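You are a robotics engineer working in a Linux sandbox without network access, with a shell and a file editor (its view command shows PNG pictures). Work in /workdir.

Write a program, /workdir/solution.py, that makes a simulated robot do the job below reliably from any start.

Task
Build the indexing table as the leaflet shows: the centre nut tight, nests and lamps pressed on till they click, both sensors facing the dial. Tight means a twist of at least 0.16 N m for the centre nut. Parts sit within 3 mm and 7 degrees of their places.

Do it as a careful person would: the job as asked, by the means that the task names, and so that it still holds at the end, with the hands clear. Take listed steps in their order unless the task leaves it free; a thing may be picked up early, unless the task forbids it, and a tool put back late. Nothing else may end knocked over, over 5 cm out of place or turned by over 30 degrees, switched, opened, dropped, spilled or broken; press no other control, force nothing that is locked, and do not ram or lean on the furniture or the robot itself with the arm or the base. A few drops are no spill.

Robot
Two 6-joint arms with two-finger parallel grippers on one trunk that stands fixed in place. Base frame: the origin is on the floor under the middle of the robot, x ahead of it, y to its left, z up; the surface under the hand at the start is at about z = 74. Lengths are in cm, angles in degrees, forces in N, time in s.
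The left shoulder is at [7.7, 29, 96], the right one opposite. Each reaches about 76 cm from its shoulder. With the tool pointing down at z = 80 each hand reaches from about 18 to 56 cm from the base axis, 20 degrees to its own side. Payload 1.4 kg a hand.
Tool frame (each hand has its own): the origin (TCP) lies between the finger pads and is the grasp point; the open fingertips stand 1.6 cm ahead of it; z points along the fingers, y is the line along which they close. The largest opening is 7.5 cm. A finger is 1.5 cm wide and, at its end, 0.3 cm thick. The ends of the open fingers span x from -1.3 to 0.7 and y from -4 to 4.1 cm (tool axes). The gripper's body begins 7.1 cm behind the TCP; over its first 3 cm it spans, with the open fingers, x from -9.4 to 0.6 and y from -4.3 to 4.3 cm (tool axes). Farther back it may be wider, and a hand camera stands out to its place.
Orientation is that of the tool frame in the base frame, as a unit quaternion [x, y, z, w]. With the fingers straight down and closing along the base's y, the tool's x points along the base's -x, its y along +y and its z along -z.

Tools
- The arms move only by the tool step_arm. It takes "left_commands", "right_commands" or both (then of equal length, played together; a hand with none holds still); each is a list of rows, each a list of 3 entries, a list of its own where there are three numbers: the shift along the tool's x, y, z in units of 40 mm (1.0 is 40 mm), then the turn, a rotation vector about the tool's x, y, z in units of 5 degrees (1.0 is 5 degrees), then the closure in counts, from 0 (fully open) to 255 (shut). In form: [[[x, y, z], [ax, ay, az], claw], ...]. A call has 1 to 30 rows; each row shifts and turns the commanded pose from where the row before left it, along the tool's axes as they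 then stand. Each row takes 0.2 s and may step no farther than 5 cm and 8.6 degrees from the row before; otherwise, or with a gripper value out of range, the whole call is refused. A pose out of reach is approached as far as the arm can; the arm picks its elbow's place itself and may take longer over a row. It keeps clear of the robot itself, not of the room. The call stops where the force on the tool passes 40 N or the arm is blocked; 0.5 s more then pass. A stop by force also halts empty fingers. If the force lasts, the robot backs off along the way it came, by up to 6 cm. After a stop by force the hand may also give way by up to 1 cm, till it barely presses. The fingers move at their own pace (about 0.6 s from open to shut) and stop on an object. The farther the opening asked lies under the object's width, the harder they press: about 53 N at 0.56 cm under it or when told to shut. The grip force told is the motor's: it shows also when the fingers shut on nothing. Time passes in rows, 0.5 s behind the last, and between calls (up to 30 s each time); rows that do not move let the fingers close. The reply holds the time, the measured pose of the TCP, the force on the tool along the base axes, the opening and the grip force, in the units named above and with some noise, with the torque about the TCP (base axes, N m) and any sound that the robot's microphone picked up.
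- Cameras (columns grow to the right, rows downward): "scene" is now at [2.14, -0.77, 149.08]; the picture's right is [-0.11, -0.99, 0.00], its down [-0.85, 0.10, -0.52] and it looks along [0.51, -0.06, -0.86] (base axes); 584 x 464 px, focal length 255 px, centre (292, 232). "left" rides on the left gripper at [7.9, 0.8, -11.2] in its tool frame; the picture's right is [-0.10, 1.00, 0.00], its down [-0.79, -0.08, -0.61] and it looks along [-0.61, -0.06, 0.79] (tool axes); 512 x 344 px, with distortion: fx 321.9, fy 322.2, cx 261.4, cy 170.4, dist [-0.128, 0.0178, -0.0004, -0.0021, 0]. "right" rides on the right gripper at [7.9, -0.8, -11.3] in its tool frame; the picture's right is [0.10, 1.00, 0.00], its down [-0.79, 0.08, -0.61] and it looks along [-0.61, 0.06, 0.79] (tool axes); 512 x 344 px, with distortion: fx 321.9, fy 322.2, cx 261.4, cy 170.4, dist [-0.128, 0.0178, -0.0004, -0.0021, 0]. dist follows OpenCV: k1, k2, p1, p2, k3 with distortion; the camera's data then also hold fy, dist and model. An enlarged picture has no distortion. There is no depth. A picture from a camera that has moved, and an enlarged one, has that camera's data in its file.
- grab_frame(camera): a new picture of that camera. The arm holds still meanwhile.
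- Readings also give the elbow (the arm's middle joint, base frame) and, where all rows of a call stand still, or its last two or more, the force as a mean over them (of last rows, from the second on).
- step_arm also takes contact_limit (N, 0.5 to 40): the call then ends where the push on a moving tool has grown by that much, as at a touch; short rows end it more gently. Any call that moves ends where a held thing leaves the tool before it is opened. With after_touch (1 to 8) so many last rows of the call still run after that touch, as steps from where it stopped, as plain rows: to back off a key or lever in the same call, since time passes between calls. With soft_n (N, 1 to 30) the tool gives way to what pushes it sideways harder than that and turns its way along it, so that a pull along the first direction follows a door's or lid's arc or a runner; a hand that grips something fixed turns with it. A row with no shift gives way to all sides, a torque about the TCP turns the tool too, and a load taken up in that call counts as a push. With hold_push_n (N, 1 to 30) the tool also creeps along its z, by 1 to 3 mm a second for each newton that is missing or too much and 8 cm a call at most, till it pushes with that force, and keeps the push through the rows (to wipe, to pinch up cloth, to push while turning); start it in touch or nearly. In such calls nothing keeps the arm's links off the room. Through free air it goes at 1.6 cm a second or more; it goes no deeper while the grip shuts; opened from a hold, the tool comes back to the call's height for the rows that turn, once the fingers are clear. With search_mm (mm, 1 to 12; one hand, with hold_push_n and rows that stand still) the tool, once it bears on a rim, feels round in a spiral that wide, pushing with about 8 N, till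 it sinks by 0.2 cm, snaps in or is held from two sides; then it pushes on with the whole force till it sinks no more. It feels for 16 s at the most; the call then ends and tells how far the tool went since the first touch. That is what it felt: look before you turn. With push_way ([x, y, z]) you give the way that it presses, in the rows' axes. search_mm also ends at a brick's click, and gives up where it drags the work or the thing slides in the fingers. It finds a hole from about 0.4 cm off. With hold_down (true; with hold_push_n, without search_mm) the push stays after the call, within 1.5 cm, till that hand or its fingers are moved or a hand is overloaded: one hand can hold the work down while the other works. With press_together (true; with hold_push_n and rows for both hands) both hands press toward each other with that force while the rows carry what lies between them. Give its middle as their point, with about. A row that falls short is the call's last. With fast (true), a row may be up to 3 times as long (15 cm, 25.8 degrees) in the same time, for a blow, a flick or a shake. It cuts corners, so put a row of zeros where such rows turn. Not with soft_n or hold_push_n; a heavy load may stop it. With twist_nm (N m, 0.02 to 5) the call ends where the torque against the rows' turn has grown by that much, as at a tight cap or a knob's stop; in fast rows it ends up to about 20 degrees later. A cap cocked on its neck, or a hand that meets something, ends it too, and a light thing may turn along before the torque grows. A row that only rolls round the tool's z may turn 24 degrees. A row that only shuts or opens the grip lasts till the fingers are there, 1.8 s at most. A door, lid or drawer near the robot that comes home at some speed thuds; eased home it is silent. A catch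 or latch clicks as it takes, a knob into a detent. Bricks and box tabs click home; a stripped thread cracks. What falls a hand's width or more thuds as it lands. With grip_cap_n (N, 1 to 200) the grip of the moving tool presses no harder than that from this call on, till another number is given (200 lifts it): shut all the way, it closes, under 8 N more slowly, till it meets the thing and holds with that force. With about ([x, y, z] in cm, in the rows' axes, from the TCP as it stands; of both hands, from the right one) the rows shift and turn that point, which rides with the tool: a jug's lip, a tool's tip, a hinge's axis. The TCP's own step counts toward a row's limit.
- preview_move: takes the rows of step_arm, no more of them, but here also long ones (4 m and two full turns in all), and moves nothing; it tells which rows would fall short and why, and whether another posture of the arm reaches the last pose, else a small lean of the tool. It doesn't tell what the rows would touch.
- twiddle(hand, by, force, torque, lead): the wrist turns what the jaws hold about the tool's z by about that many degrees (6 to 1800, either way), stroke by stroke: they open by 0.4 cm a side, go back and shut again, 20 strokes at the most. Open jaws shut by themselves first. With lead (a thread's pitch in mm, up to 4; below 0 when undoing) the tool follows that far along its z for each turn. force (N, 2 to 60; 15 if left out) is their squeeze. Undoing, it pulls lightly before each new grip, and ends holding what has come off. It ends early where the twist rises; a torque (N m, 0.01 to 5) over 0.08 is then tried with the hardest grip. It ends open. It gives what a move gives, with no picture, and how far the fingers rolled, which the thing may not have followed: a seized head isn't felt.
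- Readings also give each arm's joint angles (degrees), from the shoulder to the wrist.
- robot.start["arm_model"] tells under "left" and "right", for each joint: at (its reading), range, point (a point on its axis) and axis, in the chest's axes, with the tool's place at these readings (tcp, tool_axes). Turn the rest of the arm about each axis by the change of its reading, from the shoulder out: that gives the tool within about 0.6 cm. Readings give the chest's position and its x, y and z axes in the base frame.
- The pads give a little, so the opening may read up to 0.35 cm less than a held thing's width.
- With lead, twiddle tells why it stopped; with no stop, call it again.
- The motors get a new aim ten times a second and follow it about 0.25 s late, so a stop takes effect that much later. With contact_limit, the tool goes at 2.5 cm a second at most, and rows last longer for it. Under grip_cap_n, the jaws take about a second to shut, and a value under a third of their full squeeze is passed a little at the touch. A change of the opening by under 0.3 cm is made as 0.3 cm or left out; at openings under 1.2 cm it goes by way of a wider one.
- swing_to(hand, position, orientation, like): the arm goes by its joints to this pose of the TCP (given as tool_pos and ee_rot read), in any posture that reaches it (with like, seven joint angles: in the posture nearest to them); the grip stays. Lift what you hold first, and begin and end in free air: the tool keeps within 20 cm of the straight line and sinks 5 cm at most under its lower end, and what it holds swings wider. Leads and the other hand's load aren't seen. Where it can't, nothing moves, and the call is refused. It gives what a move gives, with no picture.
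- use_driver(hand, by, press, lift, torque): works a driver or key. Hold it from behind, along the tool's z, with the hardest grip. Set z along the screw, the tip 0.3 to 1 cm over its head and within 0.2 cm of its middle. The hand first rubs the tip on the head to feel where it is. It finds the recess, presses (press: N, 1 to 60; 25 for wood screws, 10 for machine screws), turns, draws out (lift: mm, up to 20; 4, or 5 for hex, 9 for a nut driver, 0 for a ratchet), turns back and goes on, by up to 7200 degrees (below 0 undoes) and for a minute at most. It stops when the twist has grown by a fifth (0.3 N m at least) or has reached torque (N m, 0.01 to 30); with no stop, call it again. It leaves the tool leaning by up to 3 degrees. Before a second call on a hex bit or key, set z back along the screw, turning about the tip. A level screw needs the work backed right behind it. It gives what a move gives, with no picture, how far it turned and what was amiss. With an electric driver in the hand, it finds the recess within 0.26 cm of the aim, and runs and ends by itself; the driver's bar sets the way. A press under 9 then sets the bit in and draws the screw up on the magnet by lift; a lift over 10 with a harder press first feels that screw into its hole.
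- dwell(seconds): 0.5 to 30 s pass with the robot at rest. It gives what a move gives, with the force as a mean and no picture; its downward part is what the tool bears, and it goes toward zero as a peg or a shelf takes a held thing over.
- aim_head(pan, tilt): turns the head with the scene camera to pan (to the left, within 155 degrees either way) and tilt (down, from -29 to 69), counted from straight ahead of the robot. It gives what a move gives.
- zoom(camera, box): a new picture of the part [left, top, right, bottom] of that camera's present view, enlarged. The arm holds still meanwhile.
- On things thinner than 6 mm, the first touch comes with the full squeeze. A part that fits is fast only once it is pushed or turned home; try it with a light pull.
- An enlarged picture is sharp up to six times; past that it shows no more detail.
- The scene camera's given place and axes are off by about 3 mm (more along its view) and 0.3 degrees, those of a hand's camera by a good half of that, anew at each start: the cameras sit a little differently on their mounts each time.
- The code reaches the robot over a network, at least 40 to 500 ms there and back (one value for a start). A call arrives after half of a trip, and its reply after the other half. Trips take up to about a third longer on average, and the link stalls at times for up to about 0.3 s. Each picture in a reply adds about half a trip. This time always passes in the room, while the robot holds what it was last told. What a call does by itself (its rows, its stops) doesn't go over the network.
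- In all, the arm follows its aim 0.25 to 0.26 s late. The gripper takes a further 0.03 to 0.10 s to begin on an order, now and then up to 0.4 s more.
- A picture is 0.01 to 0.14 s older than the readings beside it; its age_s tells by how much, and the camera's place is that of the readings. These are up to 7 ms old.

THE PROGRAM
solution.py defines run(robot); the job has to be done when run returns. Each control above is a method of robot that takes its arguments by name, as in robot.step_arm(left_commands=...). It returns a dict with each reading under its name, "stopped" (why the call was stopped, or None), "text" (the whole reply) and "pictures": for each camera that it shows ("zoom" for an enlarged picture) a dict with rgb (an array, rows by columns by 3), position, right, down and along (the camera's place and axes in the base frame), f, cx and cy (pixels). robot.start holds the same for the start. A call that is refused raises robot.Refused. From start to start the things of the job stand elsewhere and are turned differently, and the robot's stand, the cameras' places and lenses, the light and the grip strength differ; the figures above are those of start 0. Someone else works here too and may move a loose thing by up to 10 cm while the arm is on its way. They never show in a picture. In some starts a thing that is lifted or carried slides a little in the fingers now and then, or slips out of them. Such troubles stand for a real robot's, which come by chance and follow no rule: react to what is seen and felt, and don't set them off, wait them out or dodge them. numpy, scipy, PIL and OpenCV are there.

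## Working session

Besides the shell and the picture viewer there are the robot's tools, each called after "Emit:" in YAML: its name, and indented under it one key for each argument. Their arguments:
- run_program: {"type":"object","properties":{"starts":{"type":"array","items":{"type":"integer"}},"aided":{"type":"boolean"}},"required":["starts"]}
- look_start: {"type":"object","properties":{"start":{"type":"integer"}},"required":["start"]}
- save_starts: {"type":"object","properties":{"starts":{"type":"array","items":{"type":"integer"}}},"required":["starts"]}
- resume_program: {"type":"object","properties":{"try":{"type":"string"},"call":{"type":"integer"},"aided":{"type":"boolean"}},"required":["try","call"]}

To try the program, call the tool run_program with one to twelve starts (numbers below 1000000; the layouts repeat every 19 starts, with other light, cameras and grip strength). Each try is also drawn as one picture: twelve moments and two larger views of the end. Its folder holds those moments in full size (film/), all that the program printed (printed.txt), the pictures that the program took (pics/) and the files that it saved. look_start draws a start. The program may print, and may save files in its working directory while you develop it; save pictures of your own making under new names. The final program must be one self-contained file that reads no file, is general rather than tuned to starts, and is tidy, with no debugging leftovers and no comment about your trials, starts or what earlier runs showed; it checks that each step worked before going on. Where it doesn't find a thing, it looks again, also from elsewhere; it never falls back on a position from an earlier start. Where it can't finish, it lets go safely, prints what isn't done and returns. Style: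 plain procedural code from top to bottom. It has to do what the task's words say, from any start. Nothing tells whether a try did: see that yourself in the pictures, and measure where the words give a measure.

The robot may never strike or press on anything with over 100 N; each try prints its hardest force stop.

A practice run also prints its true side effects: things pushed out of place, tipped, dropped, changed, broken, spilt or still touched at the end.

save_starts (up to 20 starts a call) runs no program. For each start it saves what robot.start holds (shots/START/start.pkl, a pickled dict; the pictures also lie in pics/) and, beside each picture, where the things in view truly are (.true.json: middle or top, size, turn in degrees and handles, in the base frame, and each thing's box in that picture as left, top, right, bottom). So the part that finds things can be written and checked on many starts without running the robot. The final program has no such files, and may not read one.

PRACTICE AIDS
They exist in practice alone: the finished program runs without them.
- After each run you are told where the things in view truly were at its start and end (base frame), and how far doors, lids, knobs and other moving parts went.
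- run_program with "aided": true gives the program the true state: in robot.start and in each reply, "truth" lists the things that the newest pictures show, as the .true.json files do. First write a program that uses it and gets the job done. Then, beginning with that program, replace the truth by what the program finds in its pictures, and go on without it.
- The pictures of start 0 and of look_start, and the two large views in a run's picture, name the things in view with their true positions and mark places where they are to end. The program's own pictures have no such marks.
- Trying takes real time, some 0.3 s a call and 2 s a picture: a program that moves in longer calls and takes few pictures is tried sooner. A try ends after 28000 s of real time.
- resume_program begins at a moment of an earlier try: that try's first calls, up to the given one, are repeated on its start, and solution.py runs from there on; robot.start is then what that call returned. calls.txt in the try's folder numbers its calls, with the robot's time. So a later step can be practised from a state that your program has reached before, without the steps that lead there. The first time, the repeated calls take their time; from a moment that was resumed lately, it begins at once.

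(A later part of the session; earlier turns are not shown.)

View /workdir/v/a.png

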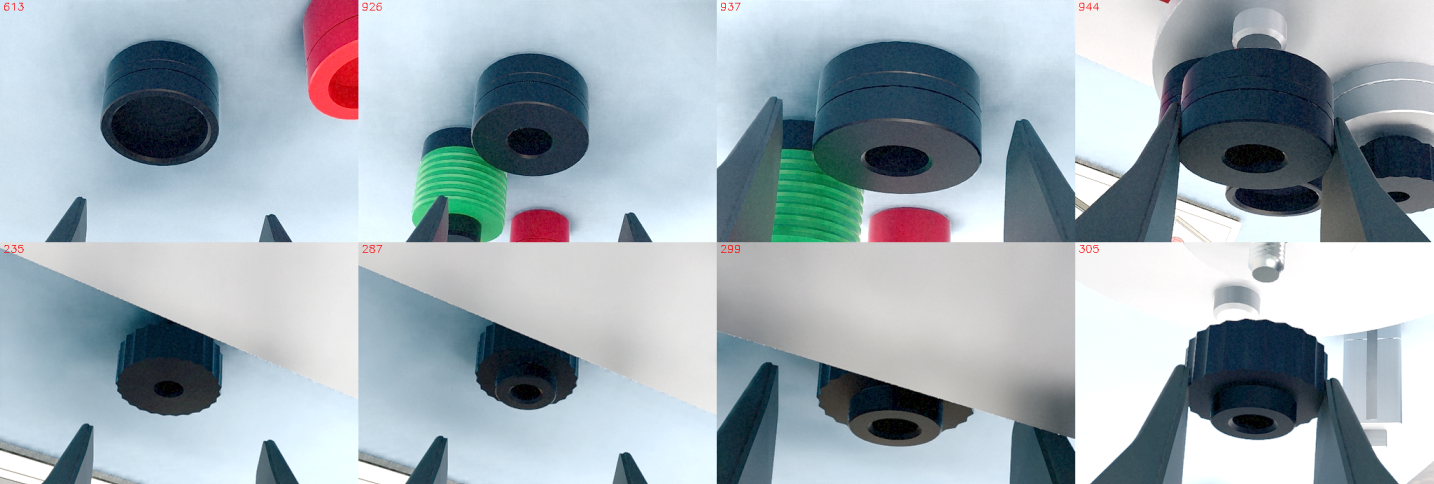

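```bash
cd /workdir && wc -l src/*.py && df -h . | tail -1
```

```text
   90 src/1_geometry.py
  159 src/2_shapes.py
  283 src/3_vision.py
  191 src/4_survey.py
  334 src/5_arms.py
  233 src/6_plan.py
   60 src/7_steps.py
  470 src/8_moves.py
  118 src/9_job.py
 1938 total
/dev/vda        252G   30G   52G  37% /
```

```bash
cd /workdir && cat src/1_geometry.py src/2_shapes.py
```

```text
"""Builds the indexing table of the leaflet with two arms and three cameras.

The head camera finds the base plate and the loose parts. Each arm is calibrated against the
base plate with its own camera. Every part is then measured on the bench, in the fingers and on
its seat by fitting a model of its edges to the hand camera's pictures.

Lengths are in cm and angles in degrees. A pose is a 4 x 4 matrix in the base frame.
"""
from collections import Counter
from contextlib import suppress
from types import SimpleNamespace

import cv2
import numpy as np
from scipy.ndimage import maximum_filter1d
from scipy.optimize import least_squares
from scipy.spatial import ConvexHull
from scipy.spatial.transform import Rotation

cv2.setNumThreads(1)


def require(condition, trouble):
    """Breaks off what is being done, so that the robot can look round and begin it again."""
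    if not condition:
        raise RuntimeError(trouble)


# ---------------------------------------------------------------- geometry

def rot(axis, degrees):
    """Rotation about x, y or z; a list of angles gives a stack of matrices."""
    angle = np.radians(np.asarray(degrees, float))
    i, j = {"x": (1, 2), "y": (2, 0), "z": (0, 1)}[axis]
    R = np.tile(np.eye(3), angle.shape + (1, 1))
    R[..., i, i] = R[..., j, j] = np.cos(angle)
    R[..., j, i] = np.sin(angle)
    R[..., i, j] = -np.sin(angle)
    return R


def frame(place=(0, 0, 0), R=np.eye(3)):
    T = np.tile(np.eye(4), np.broadcast_shapes(np.shape(place)[:-1], R.shape[:-2]) + (1, 1))
    T[..., :3, :3] = R
    T[..., :3, 3] = place
    return T


def flat(x=0, y=0, z=0, yaw=0):
    return frame((x, y, z), rot("z", yaw))


def raised(T, height):
    return flat(z=height) @ T


def apply(T, points):
    return np.asarray(points, float) @ T[:3, :3].T + T[:3, 3]


def inv(T):
    return np.linalg.inv(T)


def nudged(T, step):
    """The pose after a shift and a rotation vector along its own axes."""
    return T @ frame(step[:3], Rotation.from_rotvec(np.radians(step[3:])).as_matrix())


def step_to(A, B):
    """The shift and rotation vector along the axes of A that lead to B."""
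    E = inv(A) @ B
    return np.r_[E[:3, 3], np.degrees(Rotation.from_matrix(E[:3, :3]).as_rotvec())]


def yaw_of(T):
    return np.degrees(np.arctan2(T[1, 0], T[0, 0]))


def lean_of(T):
    return np.degrees(np.arccos(np.clip(T[2, 2], -1, 1)))


def wrapped(angle, period=360):
    return (angle + period / 2) % period - period / 2


def norm(vector):
    return np.linalg.norm(vector, axis=-1)


# ---------------------------------------------------------------- shapes of the things

BENCH_Z = 74.0
PLATE_HEIGHT = 2.6
PLATE_Z = BENCH_Z + PLATE_HEIGHT


def arc(centre, radius, start, end, count):
    angle = np.radians(np.linspace(start, end, count))
    return np.add(centre, radius * np.c_[np.cos(angle), np.sin(angle)])


def rectangle(width, depth):
    return np.array([[1, -1], [1, 1], [-1, 1], [-1, -1]]) * [width / 2, depth / 2]


def prism(outline, z0, z1, colour, pose=np.eye(4), lines="tfs", bevels=(0, 0), slop=0, convex=True):
    """A prism with bevels at its foot and top, whose edges are sharp to within slop.

    lines tells which edges show: those of its top (T: only in outline), foot, sides and dome.
    """
    side = np.roll(outline, -1, 0) - outline
    normal = side[:, ::-1] * [1, -1] / norm(side)[:, None]
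    counts = np.clip(np.round(norm(side) / 0.23), 1, 30).astype(int)
    owner = np.repeat(np.arange(len(outline)), counts)
    share = np.concatenate([(np.arange(n) + 0.5) / n for n in counts])
    planes = np.r_[np.c_[normal, np.zeros(len(normal)), -(normal * outline).sum(1)],
                   [[0, 0, 1, -z1], [0, 0, -1, z0]]]
    corners = np.array([np.c_[outline, np.full(len(outline), z)] for z in (z0, z1)])
    return dict(outline=outline, normal=normal, corners=corners, z=(z0, z1), colour=colour, pose=pose,
                points=outline[owner] + side[owner] * share[:, None], outward=normal[owner], lines=lines,
                bevels=bevels, slop=slop, planes=planes if convex and z1 > z0 else None)


def cylinder(diameter, z0, z1, colour, pose=np.eye(4), lines="tfs", bevels=(0, 0), slop=0):
    sides = int(np.clip(12 * diameter + 6.5, 16, 72))
    outline = arc((0, 0), diameter / 2 / np.cos(np.pi / sides), 0, 360, sides + 1)[:-1]
    return dict(prism(outline, z0, z1, colour, pose, lines, bevels, slop), radius=diameter / 2)


def block(width, z0, z1, colour, pose=np.eye(4), lines="tfs", bevels=(0, 0), corner=0):
    outline = rectangle(width, width)
    if corner:
        cut = [outline + (np.roll(outline, way, 0) - outline) * corner / width for way in (1, -1)]
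        outline = np.stack(cut, 1).reshape(-1, 2)
    return prism(outline, z0, z1, colour, pose, lines, bevels)


def hole(diameter, z, pose=np.eye(4), slop=0):
    return cylinder(diameter, z, z, None, pose, "t", slop=slop)


def placed(model, T):
    return [dict(solid, pose=T @ solid["pose"]) for solid in model]


def cut_angle(radius, other, apart=7.0):
    """Half the angle of the arc that another circle cuts from a circle."""
    return np.degrees(np.arccos((apart ** 2 + radius ** 2 - other ** 2) / (2 * apart * radius)))


def base_model():
    middle, lamp = flat(1.5, -2), flat(8.5, -12.5)
    model = [prism(rectangle(21.4, 28.4), -0.6, 0, "grey", middle, "t", (0, 0.03)),
             prism(rectangle(20.8, 27.8), -PLATE_HEIGHT, -0.6, None, middle, "")]
    model += [hole(0.9, 0, middle @ flat(x, y), 0.03) for x, y in rectangle(19, 26)]
    model += [cylinder(1.2, 0, 6.5, None, bevels=(0, 0.12)), cylinder(0.75, 6.5, 7.7, None, lines="ts", slop=0.04),
              cylinder(1.2, 0, 1.2, None, flat(0, -7)), block(0.85, 1.2, 3.3, None, flat(0, -7), "ts", (0, 0.1)),
              block(1.4, 0, 1.5, None, flat(9.6, 0), bevels=(0, 0.15)),
              block(1.4, 0, 1.5, None, flat(0, 9.6), bevels=(0, 0.15)),
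              cylinder(3.4, 0, 1.4, "black", lamp, "Tfs"), cylinder(1.75, 1.4, 2.1, "black", lamp, "Ts", (0, 0.12))]
    return model


def crank_model():
    bite, rim = cut_angle(5.07, 3.78), cut_angle(3.78, 5.07)
    disc = np.r_[arc((0, 0), 3.78, rim, 360 - rim, 48)[:-1], arc((7, 0), 5.07, 180 + bite, 180 - bite, 14)[:-1]]
    return [cylinder(7.56, 0, 0.6, "red", lines="f"), cylinder(1.58, 0, 0.6, "red", flat(4.95, 0)),
            prism(rectangle(2, 1.58), 0, 0.6, "red", flat(3.95, 0), ""),
            prism(disc, 0.6, 1.38, "red", lines="t", convex=False), cylinder(0.72, 0.6, 1.42, None, flat(4.95, 0)),
            cylinder(2.56, 1.38, 2.8, "red"), block(0.88, 2.8, 2.8, None, lines="t")]


def star_model():
    bite = cut_angle(3.87, 4.95)
    slot = np.array([[4.93, -0.43], [1.72, -0.43], [1.72, 0.43], [4.93, 0.43]]) @ rot("z", 45)[:2, :2].T
    quarter = np.r_[arc((7, 0), 3.87, 180 + bite, 180 - bite, 14), slot]
    outline = np.vstack([quarter @ rot("z", turn)[:2, :2].T for turn in (0, 90, 180, 270)])
    return [prism(outline, 0, 0.8, "blue", lines="t", convex=False), cylinder(3.18, 0.8, 2.6, "blue"),
            block(2.18, 2.6, 3.3, "blue"), cylinder(1.8, 3.3, 3.6, "blue", lines="ts"), hole(1.24, 3.6, slop=0.03)]


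def dial_model():
    pegs = [cylinder(1.34, 0.6, 1.2, "grey", flat(yaw=turn) @ flat(5.35), bevels=(0, 0.05)) for turn in range(0, 360, 90)]
    return [cylinder(14.8, 0, 0.6, "grey"), *pegs, cylinder(4.16, 0.6, 2.2, "grey"), hole(1.22, 2.2)]


def nut_model():
    return [cylinder(1.75, 0, 0.47, "black", lines="fs"), cylinder(2.965, 0.47, 1.6, "black", slop=0.04),
            hole(0.88, 1.6, slop=0.05)]


def post_model():
    """Its faces are mirrors, which look grey only where they face up."""
    faces = [(2.8, flat(z=6.2))] + [(6.2, flat(yaw=turn) @ frame((1.4, 0, 3.1), rot("y", 90))) for turn in range(0, 360, 90)]
    mirrors = [dict(prism(rectangle(length, 2.8), 0, 0, "grey", pose, ""), mirror=True) for length, pose in faces]
    return [block(2.79, 0, 6.2, None, corner=0.1), block(1.38, 6.2, 7.2, None, bevels=(0, 0.17)), *mirrors]


def sensor_model():
    lens = frame((0, 0, 1.8), rot("y", 90))
    return [block(2.6, 0, 2.7, "orange", bevels=(0.03, 0.03), corner=0.11), cylinder(1.38, 1.3, 2.2, "black", lens),
            cylinder(0.35, 2.7, 2.76, "green", flat(-0.65), "t", slop=0.03), block(1.45, 0, 0, None, lines="f")]


def lamp_model(colour):
    model = [cylinder(3.39, 0, 0.98, "black", lines="fs", slop=0.01),
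             cylinder(3.4, 0.98, 3.26, colour, lines="f" if colour == "red" else "ft"),
             cylinder(3.465, 1.3, 3.0, colour, lines="s", slop=0.03)]
    if colour == "red":
        return model + [dict(cylinder(2.6, 3.26, 4.0, colour, lines="d", slop=0.03), span=3.43)]
    return model + [cylinder(1.75, 3.26, 3.98, "black", bevels=(0, 0.03))]


def ring_model(diameter, height, bore, colour, bevels, slop):
    return [cylinder(diameter, 0, height, colour, bevels=bevels), hole(bore, height, slop=slop)]


def kind_of(model, width, tips, weight, turn=0, flats=0, alike=()):
    """What is known of a kind of part.

    width: across it where it is gripped; tips: the usual and the greatest height of the fingertips
    over its foot; weight: in N; turn: the angle after which it looks the same again (0: it is round);
    flats: the angle between the ways in which the jaws can take it (0: any way);
    alike: other poses, in its own frame, in which its body fills the same place.
    """
    corners = np.vstack([apply(solid["pose"], solid["corners"]).reshape(-1, 3) for solid in model])
    return SimpleNamespace(model=model, width=width, tips=tips, weight=weight, turn=turn, flats=flats, alike=alike,
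                           corners=corners, height=corners[:, 2].max(), radius=norm(corners[:, :2]).max())


BASE = base_model()
KINDS = {
    "dial": kind_of(dial_model(), 4.16, (1.0, 1.4), 3.0, turn=90),
    "crank": kind_of(crank_model(), 2.56, (1.7, 2.0), 0.6, turn=360),
    "star wheel": kind_of(star_model(), 3.18, (1.2, 1.8), 0.6, turn=90),
    "post": kind_of(post_model(), 2.8, (4.8, 5.2), 1.0, turn=90, flats=90, alike=[frame((0, 0, 6.2), rot("y", 180))]),
    "sensor": kind_of(sensor_model(), 2.6, (0.9, 1.8), 0.3, turn=360, flats=180,
                      alike=flat(z=1.35) @ frame(R=Rotation.create_group("O").as_matrix()) @ flat(z=-1.35)),
    "green lamp": kind_of(lamp_model("green"), 3.4, (1.3, 2.5), 0.3),
    "red lamp": kind_of(lamp_model("red"), 3.4, (1.3, 2.6), 0.3),
    "nest": kind_of([cylinder(3.77, 0, 1.92, "black", lines="Tfs", bevels=(0.06, 0.05))], 3.8, (0.65, 1.2), 0.2),
    "nut": kind_of(nut_model(), 3.0, (0.55, 0.95), 0.2),
    **{shade + " workpiece": kind_of(ring_model(3.0, 2.4, 2.0, shade, (0.09, 0.04), 0), 3.0, (1.4, 1.7), 0.2)
       for shade in ("blue", "green", "yellow", "red")},
    "tall bush": kind_of(ring_model(2.8, 1.8, 1.35, "yellow", (0.03, 0.05), 0.06), 2.8, (0.6, 1.1), 0.3),
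    "short bush": kind_of(ring_model(2.8, 1.2, 1.3, "white", (0.03, 0.03), 0.06), 2.8, (0.35, 0.6), 0.1),
}
```

```bash
cd /workdir && cat src/3_vision.py
```

```text
# ---------------------------------------------------------------- fitting models to pictures

COLOURS = ("red", "orange", "yellow", "green", "blue", "black", "white", "grey", "bench")
BENCH_RGB = np.array([124.0, 140.0, 150.0])


def as_view(picture, gain=1.0):
    """A picture with its camera as a pose, its colours scaled by gain."""
    axes = np.array([picture["right"], picture["down"], picture["along"]], float).T
    return dict(rgb=(np.asarray(picture["rgb"]) * gain).astype(np.float32), f=picture["f"],
                centre=np.array([picture["cx"], picture["cy"]]) - 0.5,
                pose=frame(picture["position"], Rotation.from_matrix(axes).as_matrix()))


def project(view, points):
    local = apply(inv(view["pose"]), points)
    return local[..., :2] / np.maximum(local[..., 2:], 0.5) * view["f"] + view["centre"]


def on_plane(view, pixels, z):
    pixels = np.asarray(pixels, float)
    rays = np.concatenate([(pixels - view["centre"]) / view["f"], np.ones(pixels.shape[:-1] + (1,))], -1)
    rays = rays @ view["pose"][:3, :3].T
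    return view["pose"][:3, 3] + rays * (z - view["pose"][2, 3]) / np.minimum(rays[..., 2:], -1e-3)


def inside(view, pixels, margin=3):
    size = np.array(view["rgb"].shape[1::-1])
    return ((pixels > margin) & (pixels < size - 1 - margin)).all(-1)


def rim_edges(solid, eye, name):
    """The visible points of a solid's top or foot rim, as rows of place, direction and slop."""
    top = name != "f"
    up, z, bevel = 2 * top - 1, solid["z"][top], solid["bevels"][top]
    outward = solid["outward"]
    over_side = ((eye[:2] - solid["points"]) * outward).sum(1)
    over_end = up * (eye[2] - z)
    side_shows = (over_side > 0) & (solid["z"][1] > solid["z"][0])
    crease = side_shows & (over_end > 0)
    inward = np.where(crease, 0.5, (over_side + over_end > 0) == side_shows)
    return np.c_[solid["points"] - outward * (bevel * inward)[:, None], z - up * bevel * (1 - inward),
                 outward[:, ::-1] * [-1, 1], np.zeros(len(outward)),
                 solid["slop"] + crease * bevel * 0.6][(side_shows | (over_end > 0)) & ~(crease & (name == "T"))]


def side_edges(solid, eye):
    """The visible points of a solid's upright edges, as rows of place, direction and slop."""
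    facing = ((eye[:2] - solid["outline"]) * solid["normal"]).sum(1) > 0
    shows = facing | np.roll(facing, 1)
    corners, slop = solid["outline"][shows], solid["slop"] + 0.03 * (facing & np.roll(facing, 1))[shows]
    if "radius" in solid and len(corners):
        middle = np.degrees(np.arctan2(eye[1], eye[0]))
        half = np.degrees(np.arccos(min(1, solid["radius"] / norm(eye[:2]))))
        corners, slop = arc((0, 0), solid["radius"], middle - half, middle + half, 2), np.full(2, solid["slop"])
    z0, z1 = solid["z"][0] + solid["bevels"][0], solid["z"][1] - solid["bevels"][1]
    count = int(np.clip((z1 - z0) / 0.19, 2, 16))
    heights = np.tile(z0 + (z1 - z0) * (np.arange(count) + 0.5) / count, len(corners))
    return np.c_[np.repeat(corners, count, 0), heights, np.tile([0, 0, 1], (len(heights), 1)), np.repeat(slop, count)]


def dome_edges(solid, eye):
    """The outline of a dome that spans a solid's foot, as rows of place, direction and slop."""
    radius, (z0, z1), outward = solid["span"] / 2, solid["z"], solid["outward"]
    out, up = outward @ eye[:2], (eye[2] - z0) * radius / (z1 - z0)
    rise = np.arctan2(up, out) - np.arccos(np.minimum(1, radius / np.hypot(out, up)))
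    points = np.c_[radius * np.cos(rise)[:, None] * outward, z0 + (z1 - z0) * np.sin(np.maximum(rise, 0))]
    along = np.roll(points, 1, 0) - np.roll(points, -1, 0)
    return np.c_[points, along / norm(along)[:, None], np.full(len(points), solid["slop"])][rise > 0]


def model_edges(model, eye):
    """The edge points that face the eye, as rows of place, direction, slop and the solid's index."""
    edges = [np.zeros((0, 8))]
    for index, solid in enumerate(model):
        local = apply(inv(solid["pose"]), eye)
        for name in solid["lines"]:
            rows = rim_edges(solid, local, name) if name in "Ttf" else {"s": side_edges, "d": dome_edges}[name](solid, local)
            edges.append(np.c_[apply(solid["pose"], rows[:, :3]), rows[:, 3:6] @ solid["pose"][:3, :3].T,
                               rows[:, 6], np.full(len(rows), index)])
    return np.vstack(edges)


def hidden(points, eye, solids, grow, owners=-1):
    """Which points lie behind one of the convex solids, grown by so much, other than their own."""
    behind = np.zeros(len(points), bool)
    for index, solid in enumerate(solids):
        if solid["planes"] is None:
            continue
        planes = solid["planes"] @ inv(solid["pose"])
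        near = points @ planes[:, :3].T + planes[:, 3] - grow
        far = planes[:, :3] @ eye + planes[:, 3] - grow
        some = np.flatnonzero(~((near > 0) & (far > 0)).any(1) & (owners != index))
        near = near[some]
        crossing = near / np.where(np.abs(near - far) < 1e-9, 1e-9, near - far)
        behind[some] |= np.where(near > 0, crossing, 0).max(1) < np.where(far > 0, crossing, 1).min(1)
    return behind


def visible_edges(view, model, T, blockers):
    """The rows of model_edges that show in a view, their pixels, and their normals in the picture."""
    eye = apply(inv(T), view["pose"][:3, 3])
    edges = model_edges(model, eye)
    edges = edges[inside(view, project(view, apply(T, edges[:, :3])))]
    edges = edges[~hidden(edges[:, :3], eye, model, -0.03, edges[:, 7])]
    edges = edges[~hidden(apply(T, edges[:, :3]), view["pose"][:3, 3], blockers, 0.08)]
    pixels = project(view, apply(T, edges[:, :3]))
    along = project(view, apply(T, edges[:, :3] + 0.01 * edges[:, 3:6])) - pixels
    return edges, pixels, along[:, ::-1] * [1, -1] / (norm(along)[:, None] + 1e-12)


def edge_offsets(view, pixels, normals, reach):
    """How far along each normal the nearest clear edge lies, and how much it counts."""
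    if "soft" not in view:
        view["soft"] = cv2.GaussianBlur(view["rgb"], (0, 0), 0.8)
    steps = np.arange(-reach - 2, reach + 3)
    profile = 0
    for aside in (-1.5, 0, 1.5):
        spots = pixels[:, None] + steps[:, None] * normals[:, None] + aside * normals[:, None, ::-1] * [1, -1]
        profile = profile + cv2.remap(view["soft"], spots.astype(np.float32), None, cv2.INTER_LINEAR,
                                      borderMode=cv2.BORDER_REPLICATE) / 3
    slope = norm(profile[:, 2:] - profile[:, :-2]) / 2
    before, here, after, steps = slope[:, :-2], slope[:, 1:-1], slope[:, 2:], steps[2:-2]
    peaks = (here >= before) & (here > after) & (here > 1.5)
    score = peaks * here / (here + 12) * np.exp(-(steps / reach) ** 2)
    best = np.arange(len(pixels)), score.argmax(1)
    before, here, after, found = before[best], here[best], after[best], peaks[best]
    offsets = steps[best[1]] + found * 0.5 * (before - after) / np.minimum(before - 2 * here + after, -1e-6)
    return offsets, found * here / (here + 6)


def fit(view, model, T, spread, blockers=(), reaches=(6, 4, 3, 2)):
    """Refines a pose that is known to within spread (three shifts, three turns, in its own axes).

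    Gives the pose, the share of the model's edges that the picture bears out, and the
    information matrix of the picture.
    """
    prior, firmness = T, np.asarray(spread, float) ** -2
    for reach in reaches:
        edges, pixels, normals = visible_edges(view, model, T, blockers)
        if len(edges) < 10:
            return dict(pose=prior, share=0.0, info=np.zeros((6, 6)), count=0)
        points = edges[:, :3]
        pixels_per_cm = view["f"] / np.median(norm(apply(T, points) - view["pose"][:3, 3]))
        grain, slop = max(1, pixels_per_cm / 35), edges[:, 6] * pixels_per_cm
        offsets, weights = edge_offsets(view, pixels, normals, int(round(reach * grain)))
        J = np.array([((project(view, apply(nudged(T, 1e-3 * axis), points)) - pixels) * normals).sum(1)
                      for axis in np.eye(6)]).T / 1e-3
        step = np.zeros(6)
        for scale in np.maximum(reach / np.array([1, 2, 4, 5]), 0.7):
            scale = np.hypot(scale * grain, slop)
            trust = weights / (1 + ((offsets - J @ step) / scale) ** 2) ** 2 / (2 * scale) ** 2
            info = J.T @ (trust[:, None] * J)
            step = np.linalg.solve(info + np.diag(firmness), J.T @ (trust * offsets) - firmness * step_to(prior, T))
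        T = nudged(T, step)
    share = np.mean((weights > 0) & (np.abs(offsets - J @ step) < 1.2 * grain + slop))
    return dict(pose=T, share=share, info=info, count=len(points))


def fit_about(view, model, T, pivot, spread, blockers=(), reaches=(6, 4, 3, 2)):
    """A fit whose spread is told in the axes of another pose; also gives the step that this made."""
    found = fit(view, placed(model, inv(pivot) @ T), pivot, spread, blockers, reaches)
    return dict(found, pose=found["pose"] @ inv(pivot) @ T, step=step_to(pivot, found["pose"]))


def colour_classes(rgb):
    """The index in COLOURS of each pixel of a picture that is balanced on the bench."""
    hue, saturation, value = cv2.split(cv2.cvtColor(rgb, cv2.COLOR_RGB2HSV))
    warmth = (rgb[..., 0] + 1) / (rgb[..., 2] + 1)
    vivid = (saturation > 0.5) & (value * saturation > 32)
    tests = [vivid & ((hue < 13) | (hue > 320)), vivid & (hue < 36), vivid & (hue < 80), vivid & (hue < 185),
             vivid, value < 58, (warmth > 0.92) & (value > 188), warmth > 0.91]
    return np.select(tests, range(len(tests)), len(tests)).astype(np.uint8)


def cropped(view, middle, radius, pixels_per_cm):
    """The part of a view round a point, at a given scale, with maps of its edges and colours."""
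    scale = pixels_per_cm * norm(middle - view["pose"][:3, 3]) / view["f"]
    half = int(radius * pixels_per_cm * 1.25) + 8
    shift = half - project(view, middle) * scale
    warp = np.c_[scale * np.eye(2), shift]
    size = (2 * half + 1, 2 * half + 1)
    soft = cv2.GaussianBlur(view["rgb"], (0, 0), 0.4 / scale) if scale < 0.5 else view["rgb"]
    rgb = cv2.warpAffine(soft, warp, size, borderMode=cv2.BORDER_REPLICATE)
    known = cv2.warpAffine(np.ones(view["rgb"].shape[:2], np.uint8), warp, size) > 0
    soft = cv2.GaussianBlur(rgb, (0, 0), 0.7)
    dx, dy = cv2.Sobel(soft, -1, 1, 0) / 8, cv2.Sobel(soft, -1, 0, 1) / 8
    total = np.hypot(norm(dx), norm(dy))
    edges = [(norm(dx * np.cos(a) + dy * np.sin(a)) / (total + 1e-3)) ** 8 * total / (total + 8)
             for a in np.arange(8) * np.pi / 8]
    classes = colour_classes(rgb)
    colours = [(classes == i) for i in range(len(COLOURS))]
    colours[COLOURS.index("grey")] |= colours[COLOURS.index("white")]
    maps = np.array([cv2.GaussianBlur((m * known).astype(np.float32), (0, 0), 0.8) for m in edges + colours])
    return dict(rgb=rgb, maps=maps, known=known, pose=view["pose"], f=view["f"] * scale,
                centre=view["centre"] * scale + shift)


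def faces(corners):
    """The foot, the top and the sides of a prism, from its two rings of corners."""
    sides = np.stack([corners[0], np.roll(corners[0], 1, 0), np.roll(corners[1], 1, 0), corners[1]], 1)
    return [corners[0], corners[1], *sides]


def paint(canvas, corners, value, convex):
    corners = np.round(np.clip(corners, -3000, 3000) * 16).astype(np.int32)
    for polygon in [cv2.convexHull(corners.reshape(-1, 2))] if convex else faces(corners):
        cv2.fillPoly(canvas, [np.ascontiguousarray(polygon)], value, shift=4)


def silhouette(view, model, T):
    """For each pixel 1 + the index of the colour that the model has there; 255 for any, 0 for none."""
    canvas = np.zeros(view["rgb"].shape[:2], np.uint8)
    shapes = [(apply(solid["pose"], solid["corners"]), solid) for solid in placed(model, T)
              if "mirror" not in solid or solid["pose"][2, 2] > 0.6]
    for corners, solid in sorted(shapes, key=lambda shape: -norm(shape[0].reshape(-1, 3).mean(0) - view["pose"][:3, 3])):
        value = COLOURS.index(solid["colour"]) + 1 if solid["colour"] else 255
        paint(canvas, project(view, corners), value, solid["planes"] is not None)
    return canvas


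def match(crop, model, T, reach, blockers=()):
    """Slides the model's edges and colours over a crop; gives the best score and the pixel shift."""
    _, pixels, normals = visible_edges(crop, model, T, blockers)
    pixels = np.round(pixels).astype(int)
    keep = crop["known"][pixels[:, 1], pixels[:, 0]]
    if keep.sum() < 10:
        return 0.0, np.zeros(2)
    layers = np.round(np.arctan2(normals[keep, 1], normals[keep, 0]) / np.pi * 8).astype(int) % 8
    groups = [(layers, pixels[keep, 1], pixels[keep, 0], 1.0)]
    labels = silhouette(crop, model, T)
    painted = (labels > 0) & (labels < 255)
    around = (cv2.dilate(labels, np.ones((7, 7), np.uint8)) > 0) & (labels == 0)
    for area, weight in ((painted, 0.5), (around, -0.5)) if painted.any() else ():
        rows, columns = np.nonzero(area & crop["telling"])
        layers = np.where(painted, labels, np.bincount(labels[painted]).argmax())[rows, columns].astype(int) + 7
        groups.append((layers, rows, columns, weight * min(1, 3 * len(rows) / max(area.sum(), 1))))
    padded = np.pad(crop["maps"], ((0, 0), (reach, reach), (reach, reach)))
    windows = np.lib.stride_tricks.sliding_window_view(padded, (2 * reach + 1,) * 2, (1, 2))
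    score = 0
    for layers, rows, columns, weight in groups:
        pick = np.linspace(0, len(rows) - 1, min(len(rows), 250)).astype(int)
        score = score + weight * windows[layers[pick], rows[pick], columns[pick]].sum(0) / max(len(pick), 1)
    row, column = np.unravel_index(score.argmax(), score.shape)
    return float(score.max()), np.array([column, row]) - reach


def extent(model):
    """The middle of a model and the radius of a ball round it."""
    corners = np.vstack([apply(solid["pose"], solid["corners"]).reshape(-1, 3) for solid in model])
    middle = (corners.min(0) + corners.max(0)) / 2
    return middle, norm(corners - middle).max()


def telling(crop, model, T, blockers):
    """The pixels whose colour tells if the model is there: nothing is in front, nor of that colour behind."""
    sights = np.vstack([apply(T @ solid["pose"], solid["corners"]).reshape(-1, 3) for solid in model] + [crop["pose"][:3, 3]])
    in_front = [solid for solid in blockers if solid["planes"] is not None
                and (apply(inv(solid["pose"]), sights) @ solid["planes"][:, :3].T + solid["planes"][:, 3]).min(0).max() < -0.2]
    alike = [COLOURS.index(solid["colour"]) + 1 for solid in model if solid["colour"]] + [255]
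    behind, before = (silhouette(crop, solids, np.eye(4)) for solids in (blockers, in_front))
    return crop["known"] & (before == 0) & ~np.isin(behind, alike)


def ranked(view, model, guesses, radius, blockers=(), pixels_per_cm=8, level=True):
    """The guessed poses, each slid by up to radius (level or across the view), with their scores; the best first."""
    middle, size = extent(model)
    crop = cropped(view, guesses[0][:3, 3], norm(middle) + size + radius, pixels_per_cm)
    crop["telling"], results = telling(crop, model, guesses[0], blockers), []
    for T in guesses:
        score, shift = match(crop, model, T, int(radius * pixels_per_cm), blockers)
        point = apply(T, middle)
        slide = view["pose"][:3, :2] @ shift * apply(inv(view["pose"]), point)[2] / crop["f"]
        if level:
            slide = on_plane(crop, project(crop, point) + shift, point[2]) - point
        results.append((frame(slide) @ T, score))
    return sorted(results, key=lambda result: -result[1])


def search(*arguments, **options):
    return ranked(*arguments, **options)[0]
```

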